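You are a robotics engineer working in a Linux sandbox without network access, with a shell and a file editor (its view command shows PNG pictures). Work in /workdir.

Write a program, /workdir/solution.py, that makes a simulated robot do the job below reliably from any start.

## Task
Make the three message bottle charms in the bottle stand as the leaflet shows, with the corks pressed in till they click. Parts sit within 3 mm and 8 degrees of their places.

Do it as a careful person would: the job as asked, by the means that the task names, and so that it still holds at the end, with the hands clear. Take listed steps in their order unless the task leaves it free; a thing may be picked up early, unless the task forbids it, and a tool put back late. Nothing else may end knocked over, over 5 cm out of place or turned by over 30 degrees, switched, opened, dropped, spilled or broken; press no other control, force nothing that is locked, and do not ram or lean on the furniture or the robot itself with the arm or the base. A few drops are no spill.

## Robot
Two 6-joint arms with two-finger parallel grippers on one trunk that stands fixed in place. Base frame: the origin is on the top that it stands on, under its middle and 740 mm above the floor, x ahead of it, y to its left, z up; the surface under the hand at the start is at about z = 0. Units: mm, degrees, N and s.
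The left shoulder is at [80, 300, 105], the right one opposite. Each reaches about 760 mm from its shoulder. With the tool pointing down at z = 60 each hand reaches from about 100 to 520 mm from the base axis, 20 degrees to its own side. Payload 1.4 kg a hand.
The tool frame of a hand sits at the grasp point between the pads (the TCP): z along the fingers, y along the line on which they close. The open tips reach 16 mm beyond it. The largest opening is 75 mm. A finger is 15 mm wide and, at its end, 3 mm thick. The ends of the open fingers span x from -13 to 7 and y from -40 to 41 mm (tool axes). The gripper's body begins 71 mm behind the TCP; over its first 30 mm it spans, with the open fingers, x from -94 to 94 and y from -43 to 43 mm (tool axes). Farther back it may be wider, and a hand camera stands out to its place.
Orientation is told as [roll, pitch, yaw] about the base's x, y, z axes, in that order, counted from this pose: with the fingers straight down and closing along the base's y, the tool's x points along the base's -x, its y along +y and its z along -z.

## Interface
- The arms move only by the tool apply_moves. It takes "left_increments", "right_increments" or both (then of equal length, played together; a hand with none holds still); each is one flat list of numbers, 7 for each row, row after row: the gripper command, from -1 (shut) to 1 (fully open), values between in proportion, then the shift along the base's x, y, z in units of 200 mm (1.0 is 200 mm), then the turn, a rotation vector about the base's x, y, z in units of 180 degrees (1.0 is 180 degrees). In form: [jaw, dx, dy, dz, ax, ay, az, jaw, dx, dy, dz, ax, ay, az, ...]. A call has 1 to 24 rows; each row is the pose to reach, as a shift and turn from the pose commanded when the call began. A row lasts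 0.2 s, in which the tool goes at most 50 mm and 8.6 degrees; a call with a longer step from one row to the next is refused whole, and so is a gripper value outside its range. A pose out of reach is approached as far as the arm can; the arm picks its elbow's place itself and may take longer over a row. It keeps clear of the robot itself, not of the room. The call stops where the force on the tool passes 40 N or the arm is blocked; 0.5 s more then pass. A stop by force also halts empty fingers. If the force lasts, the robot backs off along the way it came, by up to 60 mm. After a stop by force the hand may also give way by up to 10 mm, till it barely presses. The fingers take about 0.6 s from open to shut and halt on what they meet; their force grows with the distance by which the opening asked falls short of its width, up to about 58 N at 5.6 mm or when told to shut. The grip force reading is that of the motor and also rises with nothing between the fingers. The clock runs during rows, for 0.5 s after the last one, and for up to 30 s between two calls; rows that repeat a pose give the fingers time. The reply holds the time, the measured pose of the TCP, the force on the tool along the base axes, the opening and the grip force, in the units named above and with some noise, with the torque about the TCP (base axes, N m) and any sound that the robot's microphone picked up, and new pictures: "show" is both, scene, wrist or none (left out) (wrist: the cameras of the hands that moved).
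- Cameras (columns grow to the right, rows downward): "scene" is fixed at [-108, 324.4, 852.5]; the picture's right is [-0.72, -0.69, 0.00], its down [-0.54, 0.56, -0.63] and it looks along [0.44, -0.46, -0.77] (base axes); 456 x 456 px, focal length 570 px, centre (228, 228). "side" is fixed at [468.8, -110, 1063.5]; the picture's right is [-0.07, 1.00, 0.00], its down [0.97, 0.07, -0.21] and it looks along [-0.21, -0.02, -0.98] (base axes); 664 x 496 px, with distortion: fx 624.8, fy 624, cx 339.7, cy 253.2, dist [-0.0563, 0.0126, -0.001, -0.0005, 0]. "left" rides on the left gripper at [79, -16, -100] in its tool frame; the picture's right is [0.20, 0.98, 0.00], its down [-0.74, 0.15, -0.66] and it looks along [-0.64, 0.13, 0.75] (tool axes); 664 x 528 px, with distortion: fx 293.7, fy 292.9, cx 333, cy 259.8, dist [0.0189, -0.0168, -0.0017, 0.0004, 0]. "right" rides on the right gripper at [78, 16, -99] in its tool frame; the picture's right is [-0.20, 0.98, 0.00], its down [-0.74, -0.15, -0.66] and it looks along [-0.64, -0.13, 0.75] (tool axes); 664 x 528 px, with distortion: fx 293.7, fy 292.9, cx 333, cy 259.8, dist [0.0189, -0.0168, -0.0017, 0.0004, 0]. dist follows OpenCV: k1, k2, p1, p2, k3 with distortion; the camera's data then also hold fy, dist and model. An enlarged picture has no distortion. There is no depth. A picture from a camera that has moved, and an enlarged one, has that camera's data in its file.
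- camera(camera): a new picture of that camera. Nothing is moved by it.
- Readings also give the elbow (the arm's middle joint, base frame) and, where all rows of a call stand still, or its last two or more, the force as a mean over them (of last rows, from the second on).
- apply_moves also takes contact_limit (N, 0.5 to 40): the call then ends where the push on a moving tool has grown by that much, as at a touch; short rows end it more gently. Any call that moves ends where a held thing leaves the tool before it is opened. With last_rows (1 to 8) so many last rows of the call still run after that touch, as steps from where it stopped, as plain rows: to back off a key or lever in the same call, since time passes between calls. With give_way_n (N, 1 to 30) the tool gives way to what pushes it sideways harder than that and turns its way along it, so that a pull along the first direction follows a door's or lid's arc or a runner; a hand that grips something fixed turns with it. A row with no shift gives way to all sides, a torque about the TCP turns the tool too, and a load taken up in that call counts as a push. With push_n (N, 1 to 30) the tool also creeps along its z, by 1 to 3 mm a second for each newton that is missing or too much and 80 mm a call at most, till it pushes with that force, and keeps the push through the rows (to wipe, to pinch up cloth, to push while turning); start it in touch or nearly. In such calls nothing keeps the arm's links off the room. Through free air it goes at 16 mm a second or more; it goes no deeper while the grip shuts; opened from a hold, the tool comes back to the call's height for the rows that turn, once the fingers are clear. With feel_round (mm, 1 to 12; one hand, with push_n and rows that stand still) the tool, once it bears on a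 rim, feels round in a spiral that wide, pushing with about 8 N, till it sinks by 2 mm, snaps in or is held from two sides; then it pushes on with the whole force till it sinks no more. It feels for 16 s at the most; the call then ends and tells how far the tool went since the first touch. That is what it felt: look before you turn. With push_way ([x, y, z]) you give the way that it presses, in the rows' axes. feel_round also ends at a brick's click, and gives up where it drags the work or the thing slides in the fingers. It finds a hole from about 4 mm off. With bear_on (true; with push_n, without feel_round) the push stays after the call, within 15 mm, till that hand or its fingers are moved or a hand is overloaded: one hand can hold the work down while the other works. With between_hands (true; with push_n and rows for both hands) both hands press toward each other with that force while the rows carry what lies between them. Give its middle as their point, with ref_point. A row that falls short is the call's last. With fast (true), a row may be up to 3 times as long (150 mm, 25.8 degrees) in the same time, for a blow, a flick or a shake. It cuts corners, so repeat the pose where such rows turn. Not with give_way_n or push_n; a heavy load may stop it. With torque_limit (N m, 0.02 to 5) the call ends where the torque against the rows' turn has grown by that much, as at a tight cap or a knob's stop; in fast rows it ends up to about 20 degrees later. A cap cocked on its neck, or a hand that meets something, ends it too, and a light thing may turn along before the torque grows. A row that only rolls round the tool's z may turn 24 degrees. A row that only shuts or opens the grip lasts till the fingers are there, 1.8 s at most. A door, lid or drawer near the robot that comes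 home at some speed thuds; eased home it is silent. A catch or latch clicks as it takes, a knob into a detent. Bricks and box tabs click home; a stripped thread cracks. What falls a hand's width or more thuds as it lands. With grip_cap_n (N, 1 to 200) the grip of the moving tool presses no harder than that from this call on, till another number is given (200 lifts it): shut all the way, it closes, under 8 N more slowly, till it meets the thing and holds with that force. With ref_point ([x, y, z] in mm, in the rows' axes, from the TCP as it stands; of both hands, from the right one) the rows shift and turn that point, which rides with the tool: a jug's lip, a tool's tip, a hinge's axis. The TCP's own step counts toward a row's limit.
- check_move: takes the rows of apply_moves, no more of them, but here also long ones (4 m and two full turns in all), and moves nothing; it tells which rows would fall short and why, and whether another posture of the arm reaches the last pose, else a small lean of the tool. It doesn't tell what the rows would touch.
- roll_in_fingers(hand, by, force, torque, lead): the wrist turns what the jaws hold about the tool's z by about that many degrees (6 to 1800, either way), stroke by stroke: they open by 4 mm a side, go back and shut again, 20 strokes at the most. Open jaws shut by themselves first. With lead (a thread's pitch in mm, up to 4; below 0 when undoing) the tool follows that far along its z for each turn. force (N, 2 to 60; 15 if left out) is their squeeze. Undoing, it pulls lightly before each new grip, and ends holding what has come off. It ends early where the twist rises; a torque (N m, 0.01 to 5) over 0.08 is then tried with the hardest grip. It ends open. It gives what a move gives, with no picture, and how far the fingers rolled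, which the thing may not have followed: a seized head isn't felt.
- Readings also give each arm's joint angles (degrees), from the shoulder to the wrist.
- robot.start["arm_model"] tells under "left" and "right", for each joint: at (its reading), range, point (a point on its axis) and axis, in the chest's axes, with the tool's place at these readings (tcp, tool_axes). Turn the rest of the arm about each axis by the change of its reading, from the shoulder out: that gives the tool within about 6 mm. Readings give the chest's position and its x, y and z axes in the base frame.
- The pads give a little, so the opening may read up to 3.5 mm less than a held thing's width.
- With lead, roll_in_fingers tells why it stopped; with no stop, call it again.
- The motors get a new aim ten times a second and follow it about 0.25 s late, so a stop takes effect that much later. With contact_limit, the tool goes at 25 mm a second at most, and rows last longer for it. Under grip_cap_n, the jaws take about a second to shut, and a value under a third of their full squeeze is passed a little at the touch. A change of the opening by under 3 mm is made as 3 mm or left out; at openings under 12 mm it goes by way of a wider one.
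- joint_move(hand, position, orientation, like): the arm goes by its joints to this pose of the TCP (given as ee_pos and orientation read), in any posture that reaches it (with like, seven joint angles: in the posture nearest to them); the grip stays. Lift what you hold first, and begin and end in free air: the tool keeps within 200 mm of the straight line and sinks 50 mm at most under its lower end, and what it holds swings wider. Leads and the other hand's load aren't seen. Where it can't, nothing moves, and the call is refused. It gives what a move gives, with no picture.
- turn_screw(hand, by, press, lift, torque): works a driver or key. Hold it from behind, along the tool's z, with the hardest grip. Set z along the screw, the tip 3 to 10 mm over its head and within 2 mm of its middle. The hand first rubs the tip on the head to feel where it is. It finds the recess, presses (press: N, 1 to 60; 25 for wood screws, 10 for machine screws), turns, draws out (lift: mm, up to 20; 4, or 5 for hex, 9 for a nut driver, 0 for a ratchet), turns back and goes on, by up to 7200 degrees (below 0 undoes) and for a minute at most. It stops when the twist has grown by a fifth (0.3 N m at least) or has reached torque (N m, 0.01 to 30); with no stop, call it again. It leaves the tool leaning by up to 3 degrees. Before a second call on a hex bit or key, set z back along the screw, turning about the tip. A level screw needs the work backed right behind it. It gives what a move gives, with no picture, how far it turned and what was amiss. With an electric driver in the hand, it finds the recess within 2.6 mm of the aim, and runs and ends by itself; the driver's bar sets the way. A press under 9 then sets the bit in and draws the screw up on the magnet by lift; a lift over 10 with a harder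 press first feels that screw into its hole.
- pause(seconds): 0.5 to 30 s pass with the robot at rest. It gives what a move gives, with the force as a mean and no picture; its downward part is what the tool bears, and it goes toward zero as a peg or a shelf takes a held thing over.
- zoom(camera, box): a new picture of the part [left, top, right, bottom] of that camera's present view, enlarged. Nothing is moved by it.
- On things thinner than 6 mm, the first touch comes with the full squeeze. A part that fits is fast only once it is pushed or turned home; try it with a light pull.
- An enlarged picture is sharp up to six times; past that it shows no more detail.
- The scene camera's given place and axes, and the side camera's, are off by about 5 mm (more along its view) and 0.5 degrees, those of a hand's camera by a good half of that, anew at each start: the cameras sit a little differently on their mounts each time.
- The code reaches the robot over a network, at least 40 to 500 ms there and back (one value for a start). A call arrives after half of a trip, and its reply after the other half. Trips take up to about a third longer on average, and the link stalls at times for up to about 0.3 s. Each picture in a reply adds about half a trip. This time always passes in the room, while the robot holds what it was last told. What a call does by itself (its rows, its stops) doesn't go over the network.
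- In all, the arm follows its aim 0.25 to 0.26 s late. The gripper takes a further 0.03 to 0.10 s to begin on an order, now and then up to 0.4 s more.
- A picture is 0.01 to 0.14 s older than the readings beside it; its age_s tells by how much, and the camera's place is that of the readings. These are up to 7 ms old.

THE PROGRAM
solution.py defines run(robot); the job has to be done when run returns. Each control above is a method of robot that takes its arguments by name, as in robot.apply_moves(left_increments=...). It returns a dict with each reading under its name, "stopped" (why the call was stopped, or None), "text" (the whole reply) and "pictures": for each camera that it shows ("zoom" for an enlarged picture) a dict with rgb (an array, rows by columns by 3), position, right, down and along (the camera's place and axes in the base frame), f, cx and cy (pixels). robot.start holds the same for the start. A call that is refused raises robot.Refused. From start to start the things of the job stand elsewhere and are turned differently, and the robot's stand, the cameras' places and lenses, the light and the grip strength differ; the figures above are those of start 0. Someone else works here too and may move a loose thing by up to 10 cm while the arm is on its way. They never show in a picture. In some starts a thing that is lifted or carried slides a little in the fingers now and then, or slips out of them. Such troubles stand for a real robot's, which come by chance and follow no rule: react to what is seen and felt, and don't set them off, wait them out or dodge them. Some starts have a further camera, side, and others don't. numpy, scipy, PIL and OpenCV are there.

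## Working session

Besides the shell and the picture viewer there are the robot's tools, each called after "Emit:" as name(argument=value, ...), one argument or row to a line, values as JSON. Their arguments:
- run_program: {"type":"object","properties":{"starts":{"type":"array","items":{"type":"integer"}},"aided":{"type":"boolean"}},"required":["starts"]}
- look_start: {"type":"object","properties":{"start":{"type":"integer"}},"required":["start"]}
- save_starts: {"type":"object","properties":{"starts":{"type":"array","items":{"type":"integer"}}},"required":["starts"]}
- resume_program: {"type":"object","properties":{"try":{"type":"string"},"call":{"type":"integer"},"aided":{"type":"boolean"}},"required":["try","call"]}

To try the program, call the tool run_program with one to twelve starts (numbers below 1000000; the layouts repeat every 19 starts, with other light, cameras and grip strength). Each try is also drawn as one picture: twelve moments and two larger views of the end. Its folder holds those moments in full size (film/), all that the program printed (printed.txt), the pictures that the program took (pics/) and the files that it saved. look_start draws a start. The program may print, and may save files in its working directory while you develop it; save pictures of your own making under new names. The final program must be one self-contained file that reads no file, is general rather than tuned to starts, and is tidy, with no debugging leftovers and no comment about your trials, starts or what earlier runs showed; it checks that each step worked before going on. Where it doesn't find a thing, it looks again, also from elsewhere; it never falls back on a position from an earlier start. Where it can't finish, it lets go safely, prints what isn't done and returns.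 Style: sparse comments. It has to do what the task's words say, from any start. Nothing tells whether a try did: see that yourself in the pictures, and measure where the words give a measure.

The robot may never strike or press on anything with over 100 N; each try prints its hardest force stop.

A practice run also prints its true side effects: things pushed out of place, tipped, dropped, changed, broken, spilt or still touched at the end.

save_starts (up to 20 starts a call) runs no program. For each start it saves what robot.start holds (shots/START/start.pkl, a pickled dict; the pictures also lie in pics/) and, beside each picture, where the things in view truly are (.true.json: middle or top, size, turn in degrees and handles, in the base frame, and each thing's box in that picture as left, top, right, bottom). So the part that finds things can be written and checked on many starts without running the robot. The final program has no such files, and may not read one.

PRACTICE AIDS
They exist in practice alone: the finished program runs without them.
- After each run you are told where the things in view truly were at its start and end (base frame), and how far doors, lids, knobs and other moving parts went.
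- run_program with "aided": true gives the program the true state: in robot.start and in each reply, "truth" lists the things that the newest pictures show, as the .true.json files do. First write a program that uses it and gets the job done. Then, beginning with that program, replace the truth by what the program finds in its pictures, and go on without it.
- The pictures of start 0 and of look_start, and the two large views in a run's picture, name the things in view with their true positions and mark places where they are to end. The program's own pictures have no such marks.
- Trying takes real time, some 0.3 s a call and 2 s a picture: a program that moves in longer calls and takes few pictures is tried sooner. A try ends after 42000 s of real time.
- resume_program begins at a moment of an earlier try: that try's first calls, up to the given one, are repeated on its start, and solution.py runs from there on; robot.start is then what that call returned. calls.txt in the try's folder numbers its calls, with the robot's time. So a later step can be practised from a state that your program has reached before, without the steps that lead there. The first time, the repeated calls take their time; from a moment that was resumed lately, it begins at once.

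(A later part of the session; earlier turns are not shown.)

```bash
cd /workdir; ls; wc -l src/*.py; ls runs | tail -5
```

```text
__pycache__
b1.txt
b2.txt
bak
bench.py
build.sh
dev.py
ed.py
fake.py
fits.py
lg.sh
mont.py
old_geom.py
old_view.py
pics
runs
shots
solution.py
src
start0
t1.py
t10.py
t11.py
t12.py
t13.py
t14.py
t15.py
t16.py
t17.py
t18.py
t19.py
t2.py
t20.py
t21.py
t22.py
t23.py
t24.py
t25.py
t26.py
t3.py
t30.py
t31.py
t32.py
t33.py
t34.py
t35.py
t36.py
t4.py
t5.py
t6.py
t7.py
t8.py
t9.py
tab.py
tr.py
v
   178 src/a_geom.py
    93 src/b_view.py
   296 src/c_room.py
   464 src/d_parts.py
   267 src/e_arm.py
   212 src/f_cell.py
   223 src/g_sight.py
   202 src/h_plan.py
   292 src/i_job.py
     6 src/w_run.py
    45 src/x_collect.py
   124 src/x_dev.py
     5 src/x_exp.py
    49 src/x_fing.py
    14 src/x_fric.py
    10 src/x_res.py
    24 src/x_restore.py
  2504 total
017_start23
018_start19
018_start20
018_start22
018_start28
```

```bash
cd /workdir; cat src/f_cell.py
```

```text
# ---------------------------------------------------------------- finding ways

RINGS = grid([-75, -25, 25, 75], [-50], [FELT_Z + 7])
# The table's far, left and right edges from the stand; walls or furniture may rise there.
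TABLE = (425, 672, -640)


def outside(d):
    """Distance from a box, given the distances from its pairs of faces."""
    return norm(np.maximum(d, 0)) + np.minimum(d.max(-1), 0)


def box_distance(own, y, a, b, top):
    return outside(np.stack([np.abs(own[..., 0]) - a, np.abs(own[..., 1] - y) - b, own[..., 2] - top], axis=-1))


class Cell:
    """Both arms and what stands round them."""

    def __init__(self, robot):
        self.robot, self.estimate = robot, Estimate()
        self.arms = {hand: Arm(robot, hand, self.estimate) for hand in ("right", "left")}
        self.leaflet, self.parts, self.cloth = None, [], Cloth()
        self.random = np.random.default_rng(0)

    def other(self, arm):
        return self.arms["left" if arm.hand == "right" else "right"]

    def ground(self, pts):
        """Height of the table, board or rack under some points."""
        z = np.zeros(np.shape(pts)[:-1])
        for name, place in self.estimate.places().items():
            x, y, _ = np.moveaxis(move(inv(place), pts), -1, 0)
            for middle, a, b, top in fixture_boxes(name) + [(0, *FELT, FELT_Z)] * (name != "stand"):
                z = np.maximum(z, top * ((np.abs(x) < a) & (np.abs(y - middle) < b)))
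        return z

    def behind_leaflet(self, pts):
        x, y, z = np.moveaxis(move(inv(self.leaflet), pts), -1, 0)
        return -outside(np.stack([np.abs(x) - 214, 0.45 * z - 0.89 * y - 1, z - 270], axis=-1))

    def distance(self, pts, skip=(), cloth=12.0):
        """Distance from points to the nearest thing on the table; the fabric may be entered by some mm."""
        shape, pts = pts.shape[:-1], pts.reshape(-1, 3)
        d = np.minimum(pts[:, 2], np.hypot(pts[:, 0] - 8 + 0.22 * np.maximum(pts[:, 2] - 100, 0), pts[:, 1]) - 58)
        if self.leaflet is None:
            limits = [d, pts[:, 2] - 80, 0.9 * (400 - pts[:, 0]) + 0.45 * pts[:, 2], 380 - pts[:, 1], 840 + pts[:, 1]]
            return np.min(limits, axis=0).reshape(shape)
        x, y = (pts[:, :2] - self.estimate["stand"][:2]).T
        d = np.min([d, -self.behind_leaflet(pts), TABLE[0] - x, TABLE[1] - y, y - TABLE[2]], axis=0)
        low = pts[:, 2] < 115
        near, e = pts[low], d[low]
        e = np.minimum(e, self.cloth.distance(near) + cloth)
        for name, place in self.estimate.places().items():
            own = move(inv(place), near)
            close = (own[:, 2] < 65) & (np.abs(own[:, :2]).max(1) < 175)
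            gaps = [box_distance(own[close], *box) for box in fixture_boxes(name)]
            if name == "scroll board":
                gaps += [norm(own[close] - ring) - 10 for ring in RINGS]
            e[close] = np.minimum(e[close], np.min(gaps, axis=0))
        for part in self.parts:
            if part not in skip:
                close = np.flatnonzero(np.abs(near[:, 1] - part.place[1]) < part.reach + 45)
                close = close[np.abs(near[close] - part.place).max(1) < part.reach + 45]
                if len(close):
                    e[close] = np.minimum(e[close], part.distance(near[close]))
        d[low] = e
        return d.reshape(shape)

    def room_for(self, arm, q, opening, skip=(), fine=True):
        """Free room round the arm at each set of joint angles; far below zero where they are out of range."""
        q = np.asarray(q).reshape(-1, 6)
        room = np.full(len(q), -99.0)
        balls = self.other(arm).parked(ARM_BALLS + UPPER_BALLS + [(5, (440, 0, 410), 115)]) + arm.parked(UPPER_BALLS[3:])
        for chunk in np.array_split(np.flatnonzero(slack(q) > 0), len(q) // 300 + 1):
            if len(chunk):
                frames = arm.frames(q[chunk])
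                pts, radii = arm.shape(frames, opening, fine)
                d = (self.distance(pts, skip) - radii).min(1)
                pts, radii = arm.shape(frames, opening, False)
                for centre, radius in balls:
                    d = np.minimum(d, (norm(pts - centre) - radii).min(1) - radius - 5)
                hand = move(frames[5] @ TOOL, np.vstack([arm.camera_points[:27], BODY[0], [(0, 0, 16)]]))
                for k, centre, radius in ARM_BALLS + UPPER_BALLS:
                    if k in (1, 2):
                        d = np.minimum(d, norm(hand - move(frames[k], [centre])).min(1) - radius - 6)
                room[chunk] = d
        return room

    def way(self, arm, goal):
        """Sets of joint angles to go through, clear of everything."""
        start, skip = arm.aim, [arm.held]

        def room(q):
            free = self.room_for(arm, q, arm.opening, skip)
            if arm.held is not None:
                free = np.minimum(free, self.distance(move(arm.true_pose(q) @ arm.grasp, arm.held.points()), skip).min(1))
            return free

        ends = room(np.array([start, goal]))

        def tightest(stops):
            """The least room on a way, leaving out what its ends make unavoidable."""
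            q = np.vstack([np.linspace(a, b, int(np.abs(a - b).max() / 2.0) + 2) for a, b in zip([start] + stops, stops)])
            tips = arm.true_pose(q)[:, :3, 3]
            lowest = np.minimum(*[min(tips[k, 2], 95) - 8 + 0.6 * norm(tips - tips[k]) for k in (0, -1)])
            if (tips[:, 2] < np.minimum(lowest, 100)).any():
                return -99.0
            need = np.minimum(*[min(end, 15) - 0.5 + 0.12 * np.maximum(np.abs(q - q[k]).max(1) * 2, norm(tips - tips[k]))
                                for end, k in zip(ends, (0, -1))])
            free = room(q)
            return free[free < need].min(initial=99.0)

        def raised(q, by):
            T = arm.true_pose(q)
            for inward in (0, 0.5, 1.0):
                back = unit((arm.base[:3, 3] - T[:3, 3]) * (1, 1, 0)) * by * inward
                up = np.clip(arm.joints_for(shift(EZ * by + back) @ T), LOW + 1, HIGH - 1)
                if np.isfinite(up).all():
                    return up
            return q

        tries = [[goal]] + [[raised(start, a), raised(goal, b), goal] for a, b in ((30, 30), (70, 70), (0, 110), (110, 0), (120, 120))]
        best = (-99.0, None)
        for k in range(90):
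            if k < len(tries):
                stops = tries[k]
            else:
                middle = np.clip((start + goal) / 2 + self.random.normal((0, -15, -10, 0, 0, 0), 14), LOW + 1, HIGH - 1)
                stops = [raised(start, self.random.uniform(5, 90)), middle, raised(goal, self.random.uniform(5, 90)), goal]
            best = max(best, (tightest(stops), stops), key=lambda way: way[0])
            if best[0] > max(22 - 0.6 * max(k - 10, 0), 4):
                return best[1]
        return None

    def travel(self, arm, goal):
        stops = self.way(arm, goal) if slack(goal) > 0 else None
        if stops is None:
            raise Trouble(f"no free way for the {arm.hand} arm")
        arm.swing(stops)

    def park(self, arm):
        if np.abs(arm.q - PARKED).max() > 3:
            self.travel(arm, PARKED)

    def look(self, arm):
        """A wide picture whose pose is fitted to the fixtures."""
        view, camera = arm.picture()
        if arm.held is not None:
            view.hide(move(arm.tool @ arm.grasp, arm.held.points()), 3.0)
        view.matched, lost = self.estimate.update(view, arm.hand, camera)
        for name in RACKS:
            if name in lost or (name not in self.estimate.known and (name != "stand" or view.matched)):
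                if self.estimate.find(view, arm.hand, camera, name):
                    view.matched.append(name)
        arm.balance(view)
        return view

    def viewpoints(self, arm, target, distance, slant=0.0, unlike=(), across=None):
        """Joint angles from which the hand's camera has a point in plain view, best first."""
        rays = np.array([-turn(EZ, b) @ turn(EY, a) @ EZ for a in range(0, 61, 10) for b in range(0, 360, 30 if a else 360)])
        rolls = turn(EZ, np.arange(0, 360, 15.0))
        sight = unit(arm.lens[:3, :3] @ (0, -0.42, 1))
        frames, costs = [], []
        for ray in rays:
            R = along_axis(ray) @ rolls @ along_axis(sight).T
            frames.append(pose(R, np.asarray(target) - ray * distance - R @ arm.lens[:3, 3]))
            cost = abs(angle(ray, -EZ) - slant) + (0 if across is None else max(40 - angle(ray, across), 0))
            if self.leaflet is not None:
                line = target - ray * np.arange(16, distance, 5.0)[:, None]
                own = [part for part in self.parts if part.distance(np.asarray(target)) < 3]
                cost += 4 * np.clip(9 - self.distance(line, own, cloth=6.0).min(), 0, 15)
            costs.append(cost)
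        q = arm.joints_for(np.concatenate(frames))
        cost = np.repeat(costs, len(rolls)) + 0.08 * np.abs(q - arm.q).max(1)
        for seen in unlike:
            cost += 0.5 * np.maximum(70 - np.abs(q - seen).max(1), 0)
        q, cost = q[slack(q) > 2], cost[slack(q) > 2]
        q = q[np.argsort(cost)[:300]]
        return q[self.room_for(arm, q, arm.opening, fine=False) > 25]

    def look_at(self, arm, target, distance, **options):
        self.park(self.other(arm))
        for q in self.viewpoints(arm, target, distance, **options)[:4]:
            stops = self.way(arm, q)
            if stops is not None:
                arm.swing(stops)
                return self.look(arm)
        return None

    def map_room(self):
        """Finds the boards, the stand and the leaflet, and calibrates both arms on them."""
        views = []
        tours = {"right": [(320, -480), (300, -250), (360, -20), (340, -400), (300, -200), (330, -600)],
                 "left": [(340, 40), (380, 120), (320, -40), (360, 20)]}
        for hand, targets in tours.items():
            arm, used = self.arms[hand], []
            for k, target in enumerate(targets * 2):
                if k >= len(targets) and len(self.estimate.known) == len(RACKS):
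                    break
                view = self.look_at(arm, np.array([*target, 0.0]), 370 if k < 3 else 300, slant=10 * (k % 3), unlike=used)
                used.append(arm.q)
                if view is not None and view.matched:
                    views.append(view)
        missing = set(RACKS) - self.estimate.known
        if missing:
            raise Trouble("not found: " + ", ".join(missing))
        self.leaflet = find_leaflet(views, self.estimate.places())
        for view in views:
            self.cloth.carve(view)
```

```bash
cd /workdir; cat src/h_plan.py
```

```text
# ---------------------------------------------------------------- choosing grasps

# With their costs: where along its axis a part is held, and where on the pads.
ALONG = {"bottle": {19: 0, 8: 5, -3: 9, -12: 14, -20: 22}, "cork": {0: 0}, "scroll": {10: 0, 0: 14}, "pearl": {0: 0}}
PADS = {(0, 8): 0, (0, 10): 1, (0, 12): 3, (2, 12): 5, (-2, 12): 5, (0, 13.5): 8, (3, 13): 10, (-3, 13): 10}
LEANS = (0, 10, 20, 30, 36, 40, 44, 48, 52, 56, 64, 76, 90, 104, 118, 132)
SPINS = turn(EZ, np.arange(0, 360, 7.5))
HOVER = 42.0
# How high a part's middle ends above the mouth that it goes into.
SEATED = {"bottle": 29.0 + STAND_FLOOR - STAND_TOP, "pearl": -48.0, "scroll": -27.0, "cork": 6.0}

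Hold = collections.namedtuple("Hold", "cost tool opening")
Target = collections.namedtuple("Target", "poses costs touched final")
Plan = collections.namedtuple("Plan", "cost arm pick target")


def above(tool, by):
    """Tool poses moved as nearly upward as the gap between the fingers allows."""
    across = tool[..., :3, 1]
    return shift(by * unit(EZ - across * across[..., 2:])) @ tool


def ease(q):
    """Degrees left to a joint limit or to the stretched arm."""
    return np.minimum(slack(q), np.nan_to_num(0.6 * (q[..., 2] + 70), nan=-99.0))


@functools.lru_cache(None)
def grasps(kind):
    """Ways to hold a part: (cost, angle between its axis and the fingers, its pose in the tool's frame)."""
    return [(dear + shallow, abs(lean), inv(pose(tool_frame(0, lean), EZ * along - tool_frame(0, lean) @ (x, 0, z))))
            for lean in sorted({*LEANS, *np.negative(LEANS)}, key=abs) for along, dear in ALONG[kind].items()
            for (x, z), shallow in PADS.items() if x == 0 or lean != 0]


def as_held(part, grasp):
    """A pearl has no axis of its own, so the tool's is taken."""
    return pose(DOWN, grasp[:3, 3]) if part.kind == "pearl" else grasp


class Planner(Watch):
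    """Chooses how a part is taken and where it is put next."""

    def holds(self, arm, tools, costs, openings, skip, below=np.inf):
        """Those of some tool poses that the arm reaches with room to spare, as (index, hold), cheapest first."""
        costs = costs + 0.4 * np.degrees(np.abs(np.arcsin(tools[:, 2, 1].clip(-1, 1))))
        index = np.flatnonzero((tools[:, 2, 2] < -0.3) & (np.abs(tools[:, 2, 1]) < 0.52) & (costs < below))
        tools, q = tools[index], arm.joints_for(tools[index])
        spare = np.minimum(ease(q), ease(arm.joints_for(above(tools, HOVER + 8))) + 2)
        costs = costs[index] + 0.5 * np.maximum(15 - spare, 0) + 0.02 * np.abs(q[:, 3:] - (60, 0, 0)).sum(1)
        if arm.held is not None:
            costs = costs + np.minimum(1.5 * np.abs(q - arm.joints_for(above(arm.tool, -HOVER))).max(1), 12)
        waiting = np.flatnonzero((spare > 3) & (costs < below))
        waiting, ready, size = waiting[np.argsort(costs[waiting])], [], 16
        while len(waiting) or ready:
            if ready and (not len(waiting) or ready[0][0] <= costs[waiting[0]]):
                total, k, opening = heapq.heappop(ready)
                yield index[k], Hold(total, tools[k], opening)
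                continue
            chunk, waiting, size = waiting[:size], waiting[size:], min(2 * size, 256)
            for extra, opening in enumerate(openings):
                rough = chunk[self.room_for(arm, q[chunk], opening, skip, fine=False) > 0.8]
                if len(rough):
                    room = self.room_for(arm, q[rough], opening, skip)
                    touch = -self.cloth.distance(move(tools[rough], hand_points(round(opening), False)).reshape(-1, 3))
                    totals = (costs[rough] + 4 * extra ** 2 + 2 * np.clip(5 - room, 0, 5) ** 1.7
                              + 3 * touch.reshape(len(rough), -1).max(1, initial=0))
                    for total, k in zip(totals[room > 0.8], rough[room > 0.8]):
                        if total < below:
                            heapq.heappush(ready, (total, k, opening))
                    chunk = np.setdiff1d(chunk, rough[room > 3.5])

    def putting(self, arm, part, grasp, target, below=np.inf):
        """The best hold in which a part reaches a target, or None."""
        openings, skip = [2 * part.radius + 16, 2 * part.radius + 8], [part, *target.touched]
        return next((hold for _, hold in self.holds(arm, target.poses @ inv(grasp), target.costs, openings, skip, below)), None)

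    def mouth(self, kind, slot):
        """The middle of the opening that a kind of part goes into."""
        if kind == "bottle":
            return move(self.estimate.place("stand"), (HOLES[slot], 0, STAND_TOP))
        return move(self.installed["bottle", slot].T, EZ * 29)

    def in_stand(self, part, grasp, slot, measured=False):
        """The target at which a held part is let go in the stand, if this grasp allows one."""
        tips = move(inv(grasp), hand_points(round(2 * part.radius), False)[:, :3])
        tips = tips[norm(tips[:, :2]) < 26, 2].min()
        z = {"bottle": SEATED["bottle"], "pearl": 1.2 - tips, "scroll": max(2.0 - tips, -1.0), "cork": SEATED["cork"]}[part.kind]
        fits = {"bottle": tips > -13, "pearl": True, "scroll": z < 8,
                "cork": tips > (-5.6 if measured else -3.1) and angle(grasp[:3, 2], -EZ) < 9}[part.kind]
        askew = np.abs(wrap(heading(SPINS[:, :, 0]), 180)) * (measured and part.kind == "cork")
        poses = pose(self.estimate.place("stand")[:3, :3] @ SPINS, self.mouth(part.kind, slot) + EZ * z)
        touched = [other for other in self.parts if other.home == slot]
        return Target(poses, 40 * (askew > 1) + 0.3 * askew, touched, True) if fits else None

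    def free_spots(self, part, size):
        """Level places in the right arm's easy reach with so much free room, and their costs."""
        right = self.arms["right"].base[:3, 3]
        pts = [grid(np.arange(160, 480, 24), np.arange(-640, 120, 24), [0])]
        if size < 15:
            pts += [move(self.estimate.place("bottle board"), grid([-28, 28], [-50, 60], [0]))]
        pts = np.vstack(pts)
        pts = pts[np.abs(norm(pts - right) - 305) < 125]
        pts[:, 2] = self.ground(pts)
        ring = bearing(np.arange(0, 360, 30.0))
        level = np.all([self.ground(pts + r * d) == pts[:, 2] for d in ring for r in (size / 2, size)], axis=0)
        around = np.array([pts + (size + 8) * d + EZ * 8 for d in ring] + [pts + EZ * 8])
        pts = pts[level & (self.distance(around, [part], cloth=-10.0).min(0) > 7.5)]
        crowd = np.min([norm((pts - other.place)[:, :2]) - other.reach for other in self.parts if other is not part] + [np.full(len(pts), 99)], axis=0)
        stand = box_distance(move(inv(self.estimate.place("stand")), pts), 0, 84, 30, 99)
        pits = np.min([norm((pts - mouth)[:, :2]) - radius for mouth, radius, _ in self.holes()], axis=0)
        keep = (crowd > 24) & (stand > 35) & (pits > size + 2)
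        costs = (0.2 * np.maximum(50 - crowd, 0) + 0.01 * norm(pts - part.place) + 0.01 * norm(pts - self.mouth("bottle", 1))
                 + 0.08 * np.maximum(norm(pts - right) - 380, 0))
        return pts[keep], costs[keep]

    def put_aside(self, part, axis=EZ, drops=(0,)):
        """The target of all free spots for a part with its axis so, from which it may have to drop by some mm."""
        pts, costs = self.free_spots(part, 11 if axis is EZ else part.reach + 8)
        spins = SPINS[::2] @ along_axis(axis)
        poses = [pose(spins, (pts + EZ * (part.depth(axis) + drop))[:, None]).reshape(-1, 4, 4) for drop in drops]
        return Target(np.vstack(poses), np.concatenate([np.repeat(costs + 3 * drop, len(spins)) for drop in drops]), [], False)

    def picks(self, arm, part, costs, below=np.inf):
        """For each grasp that has a cost and can be taken: its number and the best hold for it, cheapest first."""
        numbers, known = np.flatnonzero(np.isfinite(costs)), set()
        if len(numbers) and norm(part.place - arm.base[:3, 3]) < 720:
            tools = part.T @ pose(SPINS) @ inv(np.array([grasps(part.kind)[k][2] for k in numbers]))[:, None]
            openings = 2 * part.radius + np.array([14, 8, 5])
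            for k, hold in self.holds(arm, tools.reshape(-1, 4, 4), np.repeat(costs[numbers], len(SPINS)), openings, [part], below):
                if k // len(SPINS) not in known:
                    known.add(k // len(SPINS))
                    yield numbers[k // len(SPINS)], hold

    def direct(self, part, slot, stage, staged, below=np.inf):
        """The cheapest plan that ends in the stand or upright at the stage; staged keeps the holds found for the latter."""
        standing, best, ends = part.kind == "pearl" or part.axis[2] > 0.98, None, []
        for cost, lean, grasp in grasps(part.kind):
            cost, ways = cost + 0.15 * lean * standing, []
            if lean <= (40 if standing and part.kind != "pearl" else 56):
                home = self.in_stand(part, as_held(part, grasp), slot)
                ways = [(cost + 0.5 * max(lean - 15, 0), home)] * (home is not None) + [(cost + 30, stage)]
            ends.append(ways)
        for arm in self.arms.values():
            left = arm.hand == "left"
            prices = [[(cost + (43 if target.final else 3) * left, target) for cost, target in ways] for ways in ends]
            least = np.array([min([cost for cost, _ in ways], default=np.inf) for ways in prices])
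            for k, pick in self.picks(arm, part, least, below):
                if pick.cost >= below:
                    break
                grasp = as_held(part, grasps(part.kind)[k][2])
                for cost, target in prices[k]:
                    cost += pick.cost - least[k]
                    if cost >= below:
                        continue
                    if target.final:
                        put = self.putting(arm, part, grasp, target, below - cost)
                    elif (arm.hand, k) in staged:
                        put = staged[arm.hand, k]
                    else:
                        put = staged[arm.hand, k] = self.putting(arm, part, grasp, target, 45)
                    if put is not None and cost + put.cost < below:
                        below = cost + put.cost
                        best = Plan(below, arm, pick, None if target.final else target)
        return best

    def plan(self, part, slot):
        """Straight into the stand if that is easy, else upright to a free spot, else laid down with a better heading."""
        stage, staged = self.put_aside(part), {}
        best = self.direct(part, slot, stage, staged)
        if part.kind == "pearl" or part.axis[2] > 0.98 or (best is not None and best.cost < 75):
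            return best
        costs = np.array([cost + 0.1 * abs(90 - lean) for cost, lean, _ in grasps(part.kind)])
        picks = sorted([(pick, arm, k) for arm in self.arms.values() for k, pick in itertools.islice(self.picks(arm, part, costs, 90), 12)],
                       key=lambda row: row[0].cost)
        below = np.inf if best is None else best.cost - 15
        for there in self.lying_places(part):
            target = Target(there @ pose(SPINS), np.zeros(len(SPINS)), [], False)
            for pick, arm, k in picks:
                put = self.putting(arm, part, grasps(part.kind)[k][2], target, min(below - pick.cost, 30))
                if put is not None:
                    here, part.T = part.T, there
                    after = self.direct(part, slot, stage, staged, min(below - pick.cost - put.cost, 75))
                    part.T = here
                    if after is not None:
                        return Plan(pick.cost + put.cost + after.cost, arm, pick, target)
                    break
        return best

    def lying_places(self, part):
        """Poses in which a part may be laid down to be stood up from there."""
        pts, costs = self.free_spots(part, part.reach + 8)
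        chosen = []
        for point in pts[np.argsort(costs + 0.05 * np.abs(pts[:, 1] + 60) - 0.5 * pts[:, 2])]:
            if len(chosen) < 5 and all(norm(point - other) > 45 for other in chosen):
                chosen.append(point)
        for yaw in (0, 45, -45, 90, -90, 135, -135, 180):
            for point in chosen:
                axis = bearing(heading(self.arms["right"].base[:3, 3] - point) + yaw)
                yield pose(along_axis(axis), point + EZ * part.depth(axis))
```

```bash
cd /workdir; cat src/i_job.py src/w_run.py
```

```text
# ---------------------------------------------------------------- handling parts

SQUEEZE = {"bottle": 20, "pearl": 14, "scroll": 10, "cork": 25}
NUDGES = np.vstack([np.zeros(3), 0.9 * bearing(np.array([0.0, 120, 240]))])


class Hands(Planner):
    """Takes parts, carries them and puts them in."""

    def grip(self, arm, part, hold):
        """Goes over a part, looks once more and shuts the fingers on it."""
        in_part = inv(part.T) @ hold.tool
        self.park(self.other(arm))
        arm.set_opening(hold.opening)
        self.travel(arm, arm.joints_for(above(hold.tool, HOVER)))
        wide = self.look(arm)
        if not self.follow_up(part, self.zoom(arm, wide, (part.place, part.reach + 12))):
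            raise Trouble(f"the {part} does not show where it was")
        self.seat(part)
        self.scan(arm, wide, part.place, 130)
        tool = part.T @ in_part
        if self.room_for(arm, arm.joints_for(tool), hold.opening, [part])[0] < 0:
            raise Trouble(f"no room to take the {part}")
        arm.approach(*[above(tool, by) for by in (26, 14, 6, 0)])
        arm.set_opening(0, grip_cap_n=SQUEEZE[part.kind])
        if not -4 < arm.opening - 2 * part.radius < 2:
            raise Trouble(f"the fingers missed the {part}")
        grasp = inv(arm.tool) @ part.T
        centred = pose(along_axis(unit(grasp[:3, 2] * (1, 0, 1)), grasp[:3, :3]), grasp[:3, 3] * (1, 0, 1))
        arm.held, arm.grasp = part, as_held(part, centred)

    def measure(self, arm, slot=None):
        """Looks at the held part, and at the bottle that it is meant for."""
        part, bottle = arm.held, self.installed.get(("bottle", slot))
        if not arm.holds():
            raise Trouble(f"the {part} has left the fingers")
        balls = [(move(arm.tool, arm.grasp[:3, 3]), part.reach + 14)] + [(self.mouth(part.kind, slot), 16) for _ in range(bottle is not None)]
        view = self.zoom(arm, self.look(arm), *balls)
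        self.gauge(arm, view)
        if part.kind == "cork" and slot is not None:
            arm.grasp = arm.grasp @ inv(part.T) @ part.eyelet(view)[0]
        if bottle is not None:
            view.hide(move(part.T, part.points()), 2.0)
            if self.follow_up(bottle, view, 2):
                self.seat(bottle)

    def carry(self, arm, target, slot=None):
        """Brings the held part over a target, as measured there; gives the hold for it, if there is one."""
        for k in range(4):
            aim = target()
            hold = None if aim is None else self.putting(arm, arm.held, arm.grasp, aim)
            if hold is None:
                break
            far, turned = gap(above(hold.tool, HOVER), arm.tool)
            if k and far < 12 and turned < 9:
                return hold
            self.travel(arm, arm.joints_for(above(hold.tool, HOVER)))
            try:
                self.measure(arm, slot)
            except Trouble:
                if slot is not None or not arm.holds():
                    raise
        return None

    def let_go(self, arm, opening):
        part, tool = arm.held, arm.tool
        part.T, part.P, part.view = tool @ arm.grasp, spread(1.0, 2.0), None
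        arm.set_opening(opening)
        arm.held = None
        arm.rise(above(tool, HOVER))

    def set_down(self, arm, planned=None):
        """Puts the held part down as planned, or else wherever the grasp allows; tells whether it stayed so."""
        part = arm.held
        axis = arm.tool[:3, :3] @ arm.grasp[:3, 2]
        for target in (planned, self.put_aside(part), self.put_aside(part, unit(axis * (1, 1, 0) + 1e-3 * EX)), self.put_aside(part, axis, (0, 5, 10))):
            hold = self.carry(arm, lambda: target)
            if hold is not None:
                break
        else:
            raise Trouble(f"no place to set the {part} down")
        arm.approach(*[above(hold.tool, by) for by in (20, 9, 4)])
        arm.line(hold.tool, 3.0)
        self.let_go(arm, hold.opening)
        stayed = self.follow_up(part, self.zoom(arm, self.look(arm), (part.place, part.reach + 12)))
        if stayed:
            self.seat(part)
        return stayed

    def insert(self, arm, slot):
        """Brings the held part home and lets go of it."""
        part = arm.held

        def target():
            return self.in_stand(part, arm.grasp, slot, measured=True)

        def home():
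            """The tool's pose at the end, and how deep the part is in by then."""
            if target() is None:
                raise Trouble(f"the {part} has slid in the fingers")
            place = target().poses[0, :3, 3]
            return pose(heading_kept, place) @ inv(arm.grasp), (self.mouth(part.kind, slot) - place)[2] + part.depth(EZ)

        hold = self.carry(arm, target, slot)
        if hold is None:
            raise Trouble(f"the {part} sits badly in the fingers")
        heading_kept = (hold.tool @ arm.grasp)[:3, :3]
        for aside in NUDGES:
            tool, depth = home()
            arm.approach(*[shift(EZ * (max(depth, 0) + by)) @ tool for by in (18, 11)])
            self.measure(arm, slot)
            tool, depth = home()
            tool = shift(aside) @ tool
            for _ in range(3):
                arm.approach(*[shift(EZ * (max(depth, 0) + by)) @ tool for by in (6, 2.5)])
                if norm(arm.short_of(tool)[:2]) < 0.6:
                    break
            inside = shift(EZ * max(depth - 7, 0)) @ tool
            if not arm.line(inside, 2.5) and arm.short_of(inside)[2] > -3.5:
                break
        else:
            raise Trouble(f"the {part} does not go in")
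        if part.kind == "cork":
            self.press(arm)
        else:
            arm.line(tool, 2.5)
        self.let_go(arm, hold.opening)

    @staticmethod
    def press(arm):
        """Presses the held cork ever harder till it clicks, and takes the push off again."""
        arm.set_opening(0, grip_cap_n=200)
        for newtons in (10, 15, 20, 24):
            if not arm.snapped:
                arm.push(newtons)
        arm.ease_off()

    def free_hands(self):
        """After a mishap: brings both hands into free air and empties them."""
        for arm in self.arms.values():
            if arm.held is not None and not arm.holds():
                arm.held.T = arm.tool @ arm.grasp
                self.forget(arm.held)
                arm.held = None
            if arm.held is None and arm.jaw == -1:
                arm.set_opening(arm.opening + 9)
            if arm.tool[2, 3] < 105 and self.room_for(arm, arm.q, arm.opening, [arm.held])[0] < 25:
                arm.rise(above(arm.tool, min(HOVER, 120 - arm.tool[2, 3])))
            if arm.held is not None:
                self.set_down(arm)


# ---------------------------------------------------------------- the job

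ORDER = {"bottle": [None] * 3, "pearl": PEARLS, "scroll": SCROLLS, "cork": [None] * 3}
SLOTS = ("left", "middle", "right")


class Job(Hands):
    """Makes the charms in the leaflet's order, and checks each step."""

    def __init__(self, robot):
        super().__init__(robot)
        self.aligned = set()

    def peer(self, slot):
        """An enlarged picture from straight above a place in the stand."""
        for arm in self.arms.values():
            wide = self.look_at(arm, self.mouth("bottle", slot) + EZ * 48, 185)
            if wide is not None:
                return self.zoom(arm, wide, (self.mouth("bottle", slot) + EZ * 48, 22))
        raise Trouble("no view into the stand")

    def confirm(self, part, slot):
        """Looks whether a part is in its place, and notes it as done if so."""
        part.T = pose(along_axis(EZ, part.T[:3, :3]), self.mouth(part.kind, slot) + EZ * SEATED[part.kind])
        part.P = spread(1.0, 1.5)
        view = self.peer(slot)
        if part.kind in ("bottle", "cork"):
            there = self.follow_up(part, view) and norm((part.place - self.mouth(part.kind, slot))[:2]) < 2
        else:
            there = part.shows_inside(view)
        if not there:
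            self.forget(part)
            raise Trouble(f"the {part} is not in the stand")
        self.seat(part)
        part.home, self.installed[part.kind, slot] = slot, part

    def fetch(self, kind, slot):
        """A loose part for a slot, freshly measured."""
        look = ORDER[kind][slot] or kind

        def loose():
            return [part for part in self.parts if part.look == look and part.home is None]

        def effort(part):
            away = norm(part.place - self.mouth(kind, slot))
            return -999 if away < 25 else away - 300 * part.axis[2] + 900 * part.tries

        for _ in range(4):
            if look in self.last_seen or all(part.tries for part in loose()):
                self.survey([look], self.last_seen.pop(look, self.mouth(kind, slot)))
            self.weed()
            if not loose():
                break
            part = min(loose(), key=effort)
            if self.inspect(part):
                part.tries += 1
                return part
        raise Trouble(f"no loose {new_part(look)} was found")

    def install(self, kind, slot):
        part = self.fetch(kind, slot)
        for _ in range(5):
            plan = self.plan(part, slot)
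            if plan is None:
                raise Trouble(f"no way to take the {part}")
            arm = plan.arm
            self.grip(arm, part, plan.pick)
            arm.rise(above(arm.tool, HOVER))
            if plan.target is None:
                break
            if not self.set_down(arm, plan.target) and not self.inspect(part):
                raise Trouble(f"the {part} did not stay where it was set down")
        else:
            raise Trouble(f"the {part} did not get to the stand")
        arm.snapped = False
        try:
            self.insert(arm, slot)
        except Trouble:
            if arm.held is None or arm.holds() or norm((arm.tool[:3, 3] - self.mouth(kind, slot))[:2]) > 30:
                raise
            self.let_go(arm, 2 * part.radius + 8)
        if kind == "cork" and not arm.snapped:
            raise Trouble("the cork did not click")
        self.confirm(part, slot)

    def align(self, slot):
        """Turns a finished charm in the stand till its eyelet faces the front."""
        cork = self.installed["cork", slot]
        for _ in range(4):
            view = self.peer(slot)
            if not self.follow_up(cork, view):
                raise Trouble("a cork does not show in the stand")
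            cork.T = cork.eyelet(view)[0]
            askew = wrap(heading(cork.T[:3, 0]) - self.estimate["stand"][2], 180)
            if abs(askew) < 4:
                return self.aligned.add(slot)
            self.twist(cork, -askew)

    def twist(self, cork, degrees):
        arm, tools = self.arms["right"], cork.T @ pose(SPINS) @ inv(pose(DOWN, EZ * 13))
        for share in (1.0, 0.5, 0.25):
            spin = pose(turn(EZ, degrees * share))
            free = self.room_for(arm, arm.joints_for(cork.T @ spin @ inv(cork.T) @ tools), 34, [cork]) > 2
            for _, hold in self.holds(arm, tools[free], np.zeros(free.sum()), [34, 28], [cork]):
                self.grip(arm, cork, hold)
                arm.line(arm.tool @ arm.grasp @ spin @ inv(arm.grasp), 8.0)
                return self.let_go(arm, hold.opening)
        raise Trouble("no way to turn the charm")

    def attempt(self, step, *arguments):
        try:
            self.free_hands()
            step(*arguments)
        except Trouble as trouble:
            print(f"Mishap: {trouble}.")

    def work(self):
        self.map_room()
        self.survey(COUNTS)
        before = None
        for kind in ORDER:
            for slot in [0, 1, 2] * 6:
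                if (kind, slot) not in self.installed and (before is None or (before, slot) in self.installed):
                    self.attempt(self.install, kind, slot)
            before = kind
        for slot in [0, 1, 2] * 2:
            if ("cork", slot) in self.installed and slot not in self.aligned:
                self.attempt(self.align, slot)

    def finish(self):
        for arm in list(self.arms.values()) * 2:
            self.attempt(self.park, arm)
        for slot, name in enumerate(SLOTS):
            undone = [kind for kind in ORDER if (kind, slot) not in self.installed]
            if undone:
                print(f"Not done: the {name} charm lacks its {', '.join(undone)}.")
            elif slot not in self.aligned:
                print(f"Not done: the eyelet of the {name} charm is askew.")


def run(robot):
    job = Job(robot)
    job.attempt(job.work)
    job.finish()
```

```bash
cd /workdir; cat src/e_arm.py
```

```text
# ---------------------------------------------------------------- arms

def slab(*sections):
    """Corners of a solid given by sections (z, x from, x to, y from, y to)."""
    return np.array([(x, y, z) for z, x0, x1, y0, y1 in sections for x in (x0, x1) for y in (y0, y1)], float)


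def skin(corners, step):
    """Points along the edges and across the faces of a solid of two sections."""
    a, b, c = (np.linspace(0, 1, int(norm(corners[k] - corners[0]) / step) + 2) for k in (4, 2, 1))
    t = grid(a, b, c)
    t = t[((t == 0) | (t == 1)).any(1)]
    weights = np.prod([np.where(grid([0, 1], [0, 1], [0, 1])[:, k], t[:, k:k + 1], 1 - t[:, k:k + 1]) for k in range(3)], axis=0)
    return weights @ corners


# A finger's sections, with y counted outward from its pad.
FINGER = [(16, -6, 6.5, 0, 3), (6, -15.5, 7, 0, 5), (-10, -30.5, 7, 0, 8.5), (-34, -54, 7.5, 0, 19), (-52, -95, 8, 0, 27), (-68, -96, 8, 0, 27)]
BODY = [slab((-64, -94, 8, -43, 43), (-86, -94, 8, -43, 43)), slab((-86, -90, -14, -28, 28), (-175, -72, -14, -28, 28))]
FULL_OPENING = 75.0
SOFTNESS = 1.1  # mm by which the tool gives way to a newton
PARKED = np.array([0, -25, -5, 75, 0, 0.0])


def fingers(opening):
    solids = [slab(a, b) + (0, opening / 2, 0) for a, b in zip(FINGER, FINGER[1:])]
    return solids + [solid * (1, -1, 1) for solid in solids]


@functools.lru_cache(None)
def hand_points(opening, fine):
    if not fine:
        return np.unique(np.vstack(fingers(opening) + BODY), axis=0)
    return np.unique(np.vstack([skin(solid, 5 if solid[:, 2].min() >= -20 else 14) for solid in fingers(opening)]
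                               + [skin(solid, 20) for solid in BODY]).round(1), axis=0)


# Balls on the wrist and the forearm, as (link, centre with all joints at zero, radius).
ARM_BALLS = ([(3, (339, 0, z), 42) for z in (470, 500)] + [(3, (300, 0, 440), 42), (2, (265, 0, 429), 48)]
             + [(2, (x, 0, 429), 38) for x in (80, 140, 200)] + [(2, (20, 0, 369), 60)])
UPPER_BALLS = [(1, (20, 0, z), 42) for z in (170, 235, 300)] + [(0, (10, 0, z), 52) for z in (40, 100)]


class Arm:
    """One arm: its commands, its readings, and the true poses behind them."""

    def __init__(self, robot, hand, estimate):
        self.robot, self.hand, self.estimate = robot, hand, estimate
        self.side = 1 if hand == "left" else -1
        self.base = shift((60, 300 * self.side, 0))
        self.reply, self.jaw, self.lash, self.travelled = robot.start, 1.0, 0.0, 0.0
        self.command = read_pose(robot.start, hand)
        self.q = ik(inv(self.base) @ self.command)
        self.mount = inv(self.command) @ View(robot.start["pictures"][hand]).told
        block = self.mount[:3, 3] + (4, 0, -10)
        ball = 20 * unit(grid(*[(-1, 0, 1)] * 3))
        self.camera_points = np.vstack([block + ball, np.linspace(block, (-10, block[1], -125), 6)])
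        self.gains, self.tints = np.ones(3, np.float32), []
        self.held, self.grasp, self.lead = None, np.eye(4), np.zeros(3)
        self.snapped = self.crept = False

    @property
    def errors(self):
        return self.estimate[self.hand]

    @property
    def opening(self):
        return self.reply[self.hand + "_gripper_width"]

    @property
    def force(self):
        return np.array(self.reply.get(self.hand + "_mean force", self.reply[self.hand + "_ft_force"]))

    def foot(self, errors):
        return self.base @ nudge(errors[ERROR["foot"]])

    def true_pose(self, q, errors=None, torque=None):
        errors = self.errors if errors is None else errors
        q = q + joint_error(errors, loads(q) if torque is None else torque, self.lash)
        return self.foot(errors) @ fk(q) @ nudge(errors[ERROR["drift"]])

    def joints_for(self, T):
        """The readings at which the tool truly stands at T."""
        errors = self.errors
        q = ik(inv(self.foot(errors)) @ T @ inv(nudge(errors[ERROR["drift"]])))
        return q - joint_error(errors, loads(q - errors[ERROR["offset"]]), self.lash)

    @property
    def tool(self):
        return self.true_pose(self.q)

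    @property
    def lens(self):
        """The camera's pose in the tool's frame."""
        return nudge(self.errors[ERROR["mount"]]) @ self.mount

    def frames(self, q):
        return self.foot(self.errors) @ np.array(links(q + joint_error(self.errors, loads(q), 0.0)))

    def shape(self, frames, opening, fine):
        """Points and radii that cover the hand and the forearm, for many postures."""
        own = np.vstack([hand_points(round(opening), fine), self.camera_points])
        pts = [move(frames[5] @ TOOL, own)] + [move(frames[k], [centre]) for k, centre, _ in ARM_BALLS]
        spare = np.clip((10 - own[:, 2]) * 0.035, 0, 3)
        return np.concatenate(pts, axis=1), np.r_[spare, [ball[2] for ball in ARM_BALLS]]

    def parked(self, which):
        frames = links(PARKED)
        return [(move(self.base @ frames[k], centre), radius) for k, centre, radius in which]

    def note(self, reply):
        self.reply = reply
        self.snapped |= any(word in str(reply.get("heard")) for word in ("snap", "click"))
        self.arrive(ik(inv(self.base) @ read_pose(reply, self.hand)))

    def arrive(self, q):
        if np.isfinite(q).all():
            self.lash = float(np.clip(self.lash + (q[0] - self.q[0]) / 0.08, -1, 1))
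            self.travelled += np.abs(q - self.q).max()
            self.q = q

    def follow(self, path, jaws=None, **options):
        """Plays rows of joint angles; gives the reason if the robot stopped them."""
        poses = self.base @ fk(np.array(path))
        jaws = [self.jaw] * len(poses) if jaws is None else jaws
        for k in range(0, len(poses), 24):
            rows = [[jaw, *(T[:3, 3] - self.command[:3, 3]) / 200, *rotvec(T[:3, :3] @ self.command[:3, :3].T) / 180]
                    for jaw, T in zip(jaws[k:k + 24], poses[k:k + 24])]
            try:
                reply = self.robot.apply_moves(**{self.hand + "_increments": np.ravel(rows).tolist()}, **options)
            except self.robot.Refused as refusal:
                raise Trouble(f"a move was refused: {refusal}")
            self.command, self.jaw = poses[k + len(rows) - 1], jaws[k + len(rows) - 1]
            if not reply["stopped"]:
                for q in path[k:k + len(rows)]:
                    if abs(q[0] - self.q[0]) > 0.5:
                        self.arrive(q)
            self.note(reply)
            if reply["stopped"]:
                self.command = read_pose(reply, self.hand)
                return reply["stopped"]
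        return None

    def check_command(self):
        """In free air: brings the pose that is thought to be commanded in line with the readings."""
        reading = read_pose(self.reply, self.hand)
        far, turned = gap(self.command, reading)
        self.command = blend(self.command, reading, 1.0 if self.crept or far > 7 or turned > 2.5 else 0.15)
        self.crept = False

    @property
    def aim(self):
        """The joint angles that are commanded."""
        return ik(inv(self.base) @ self.command)

    def straight(self, T, step):
        """Joint angles along a straight line to a true pose."""
        A = self.true_pose(self.aim)
        far, turned = gap(A, T)
        n = int(max(far / step, turned / min(7.0, step / 2))) + 1
        return self.joints_for(np.array([blend(A, T, (k + 1) / n) for k in range(n)]))

    def line(self, T, step=15.0, **options):
        """A straight move to a true pose; gives the reason if it was stopped."""
        path = self.straight(shift(self.lead) @ T, step)
        if slack(path).min() < -1:
            raise Trouble("a straight move is out of reach")
        return self.follow([*path, path[-1]], **options)

    def approach(self, *poses, step=10.0):
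        """Goes through poses in free air, and learns on the way how far the tool trails its command."""
        for T in poses:
            stopped = self.line(T, step)
            if stopped:
                raise Trouble(f"the {self.hand} arm was stopped: {stopped}")
            self.lead = np.clip(self.lead + 0.65 * self.short_of(T), -4, 4)

    def short_of(self, T):
        """The way that the fingertips or the held part still have to go to a pose."""
        point = EZ * 12 if self.held is None else self.grasp[:3, 3]
        return move(T, point) - move(self.tool, point)

    def rise(self, T):
        self.lead = np.zeros(3)
        self.approach(T)
        self.lead = np.zeros(3)
        self.check_command()

    def swing(self, stops):
        """Goes through sets of joint angles, in rows as long as are allowed."""
        path, q, self.lead = [], self.aim, np.zeros(3)
        for goal in stops:
            n = 1
            while True:
                steps = np.linspace(q, goal, n + 1)
                poses = fk(steps)
                if all(far < 38 and turned < 7.8 for far, turned in map(gap, poses, poses[1:])):
                    break
                n += 1
            path += list(steps[1:])
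            q = goal
        stopped = self.follow(path + [q])
        if stopped:
            raise Trouble(f"the {self.hand} arm was stopped: {stopped}")
        self.check_command()

    def set_opening(self, mm, rows=2, **options):
        jaw = float(np.clip(2 * mm / FULL_OPENING - 1, -1, 1))
        self.follow([self.aim] * rows, [jaw] * rows, **options)

    def holds(self):
        if self.opening > 2 * self.held.radius - 6 and self.reply["stopped"]:
            self.set_opening(0)
        return self.opening > 2 * self.held.radius - 6

    def push(self, newtons):
        self.crept = True
        self.follow([self.aim] * 8, push_n=newtons)

    def ease_off(self):
        """Takes back the way by which a push has crept past what it pressed on."""
        self.command = read_pose(self.reply, self.hand) @ shift(EZ * np.clip(SOFTNESS * self.force[2], 0, 32))
        self.lead = np.zeros(3)
        self.line(self.tool, 6.0)

    def balance(self, view):
        """Sets the camera's colours so that the boards' felt is neutral."""
        for name in set(view.matched) - {"stand"}:
            own = grid(np.arange(-100, 101, 10), [-110, -90, 0, 10, 110], [FELT_Z])
            uv = view.pixels(move(self.estimate.place(name), own))
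            felt = sample(view.rgb, uv)[view.sees(uv)] + 1
            self.tints += list(felt[:, 1:2] / felt)
        if self.tints:
            view.gains = self.gains = np.median(self.tints, axis=0).astype(np.float32)

    def mask(self, view):
        T = view.T @ inv(self.lens)
        for solid in fingers(self.opening) + BODY:
            view.hide(move(T, solid), 1.0)

    def picture(self):
        """A wide picture, and the camera's pose as a function of this arm's errors."""
        view = View(self.robot.camera(camera=self.hand)["pictures"][self.hand])
        q = ik(inv(self.base) @ view.told @ inv(self.mount))
        torque = loads(q)
        self.estimate.age(self.hand, self.travelled)
        self.travelled = 0.0

        def camera(errors):
            return self.true_pose(q, errors, torque) @ nudge(errors[ERROR["mount"]]) @ self.mount

        view.T = camera(self.errors)
        self.mask(view)
        return view, camera

    def enlarge(self, wide, pts, most=6.0):
        """An enlarged picture round some points of a wide one."""
        uv = wide.pixels(pts)
        half = np.clip(((uv.max(0) - uv.min(0)) / wide.size).max(), 1 / most, 1) * (wide.size - 1) / 2
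        middle = np.clip((uv.max(0) + uv.min(0)) / 2, half, wide.size - 1 - half)
        box = np.round(np.r_[middle - half, middle + half]).astype(int).tolist()
        view = View(self.robot.zoom(camera=self.hand, box=box)["pictures"]["zoom"])
        view.T, view.gains = wide.T @ inv(wide.told) @ view.told, self.gains
        self.mask(view)
        return view
```

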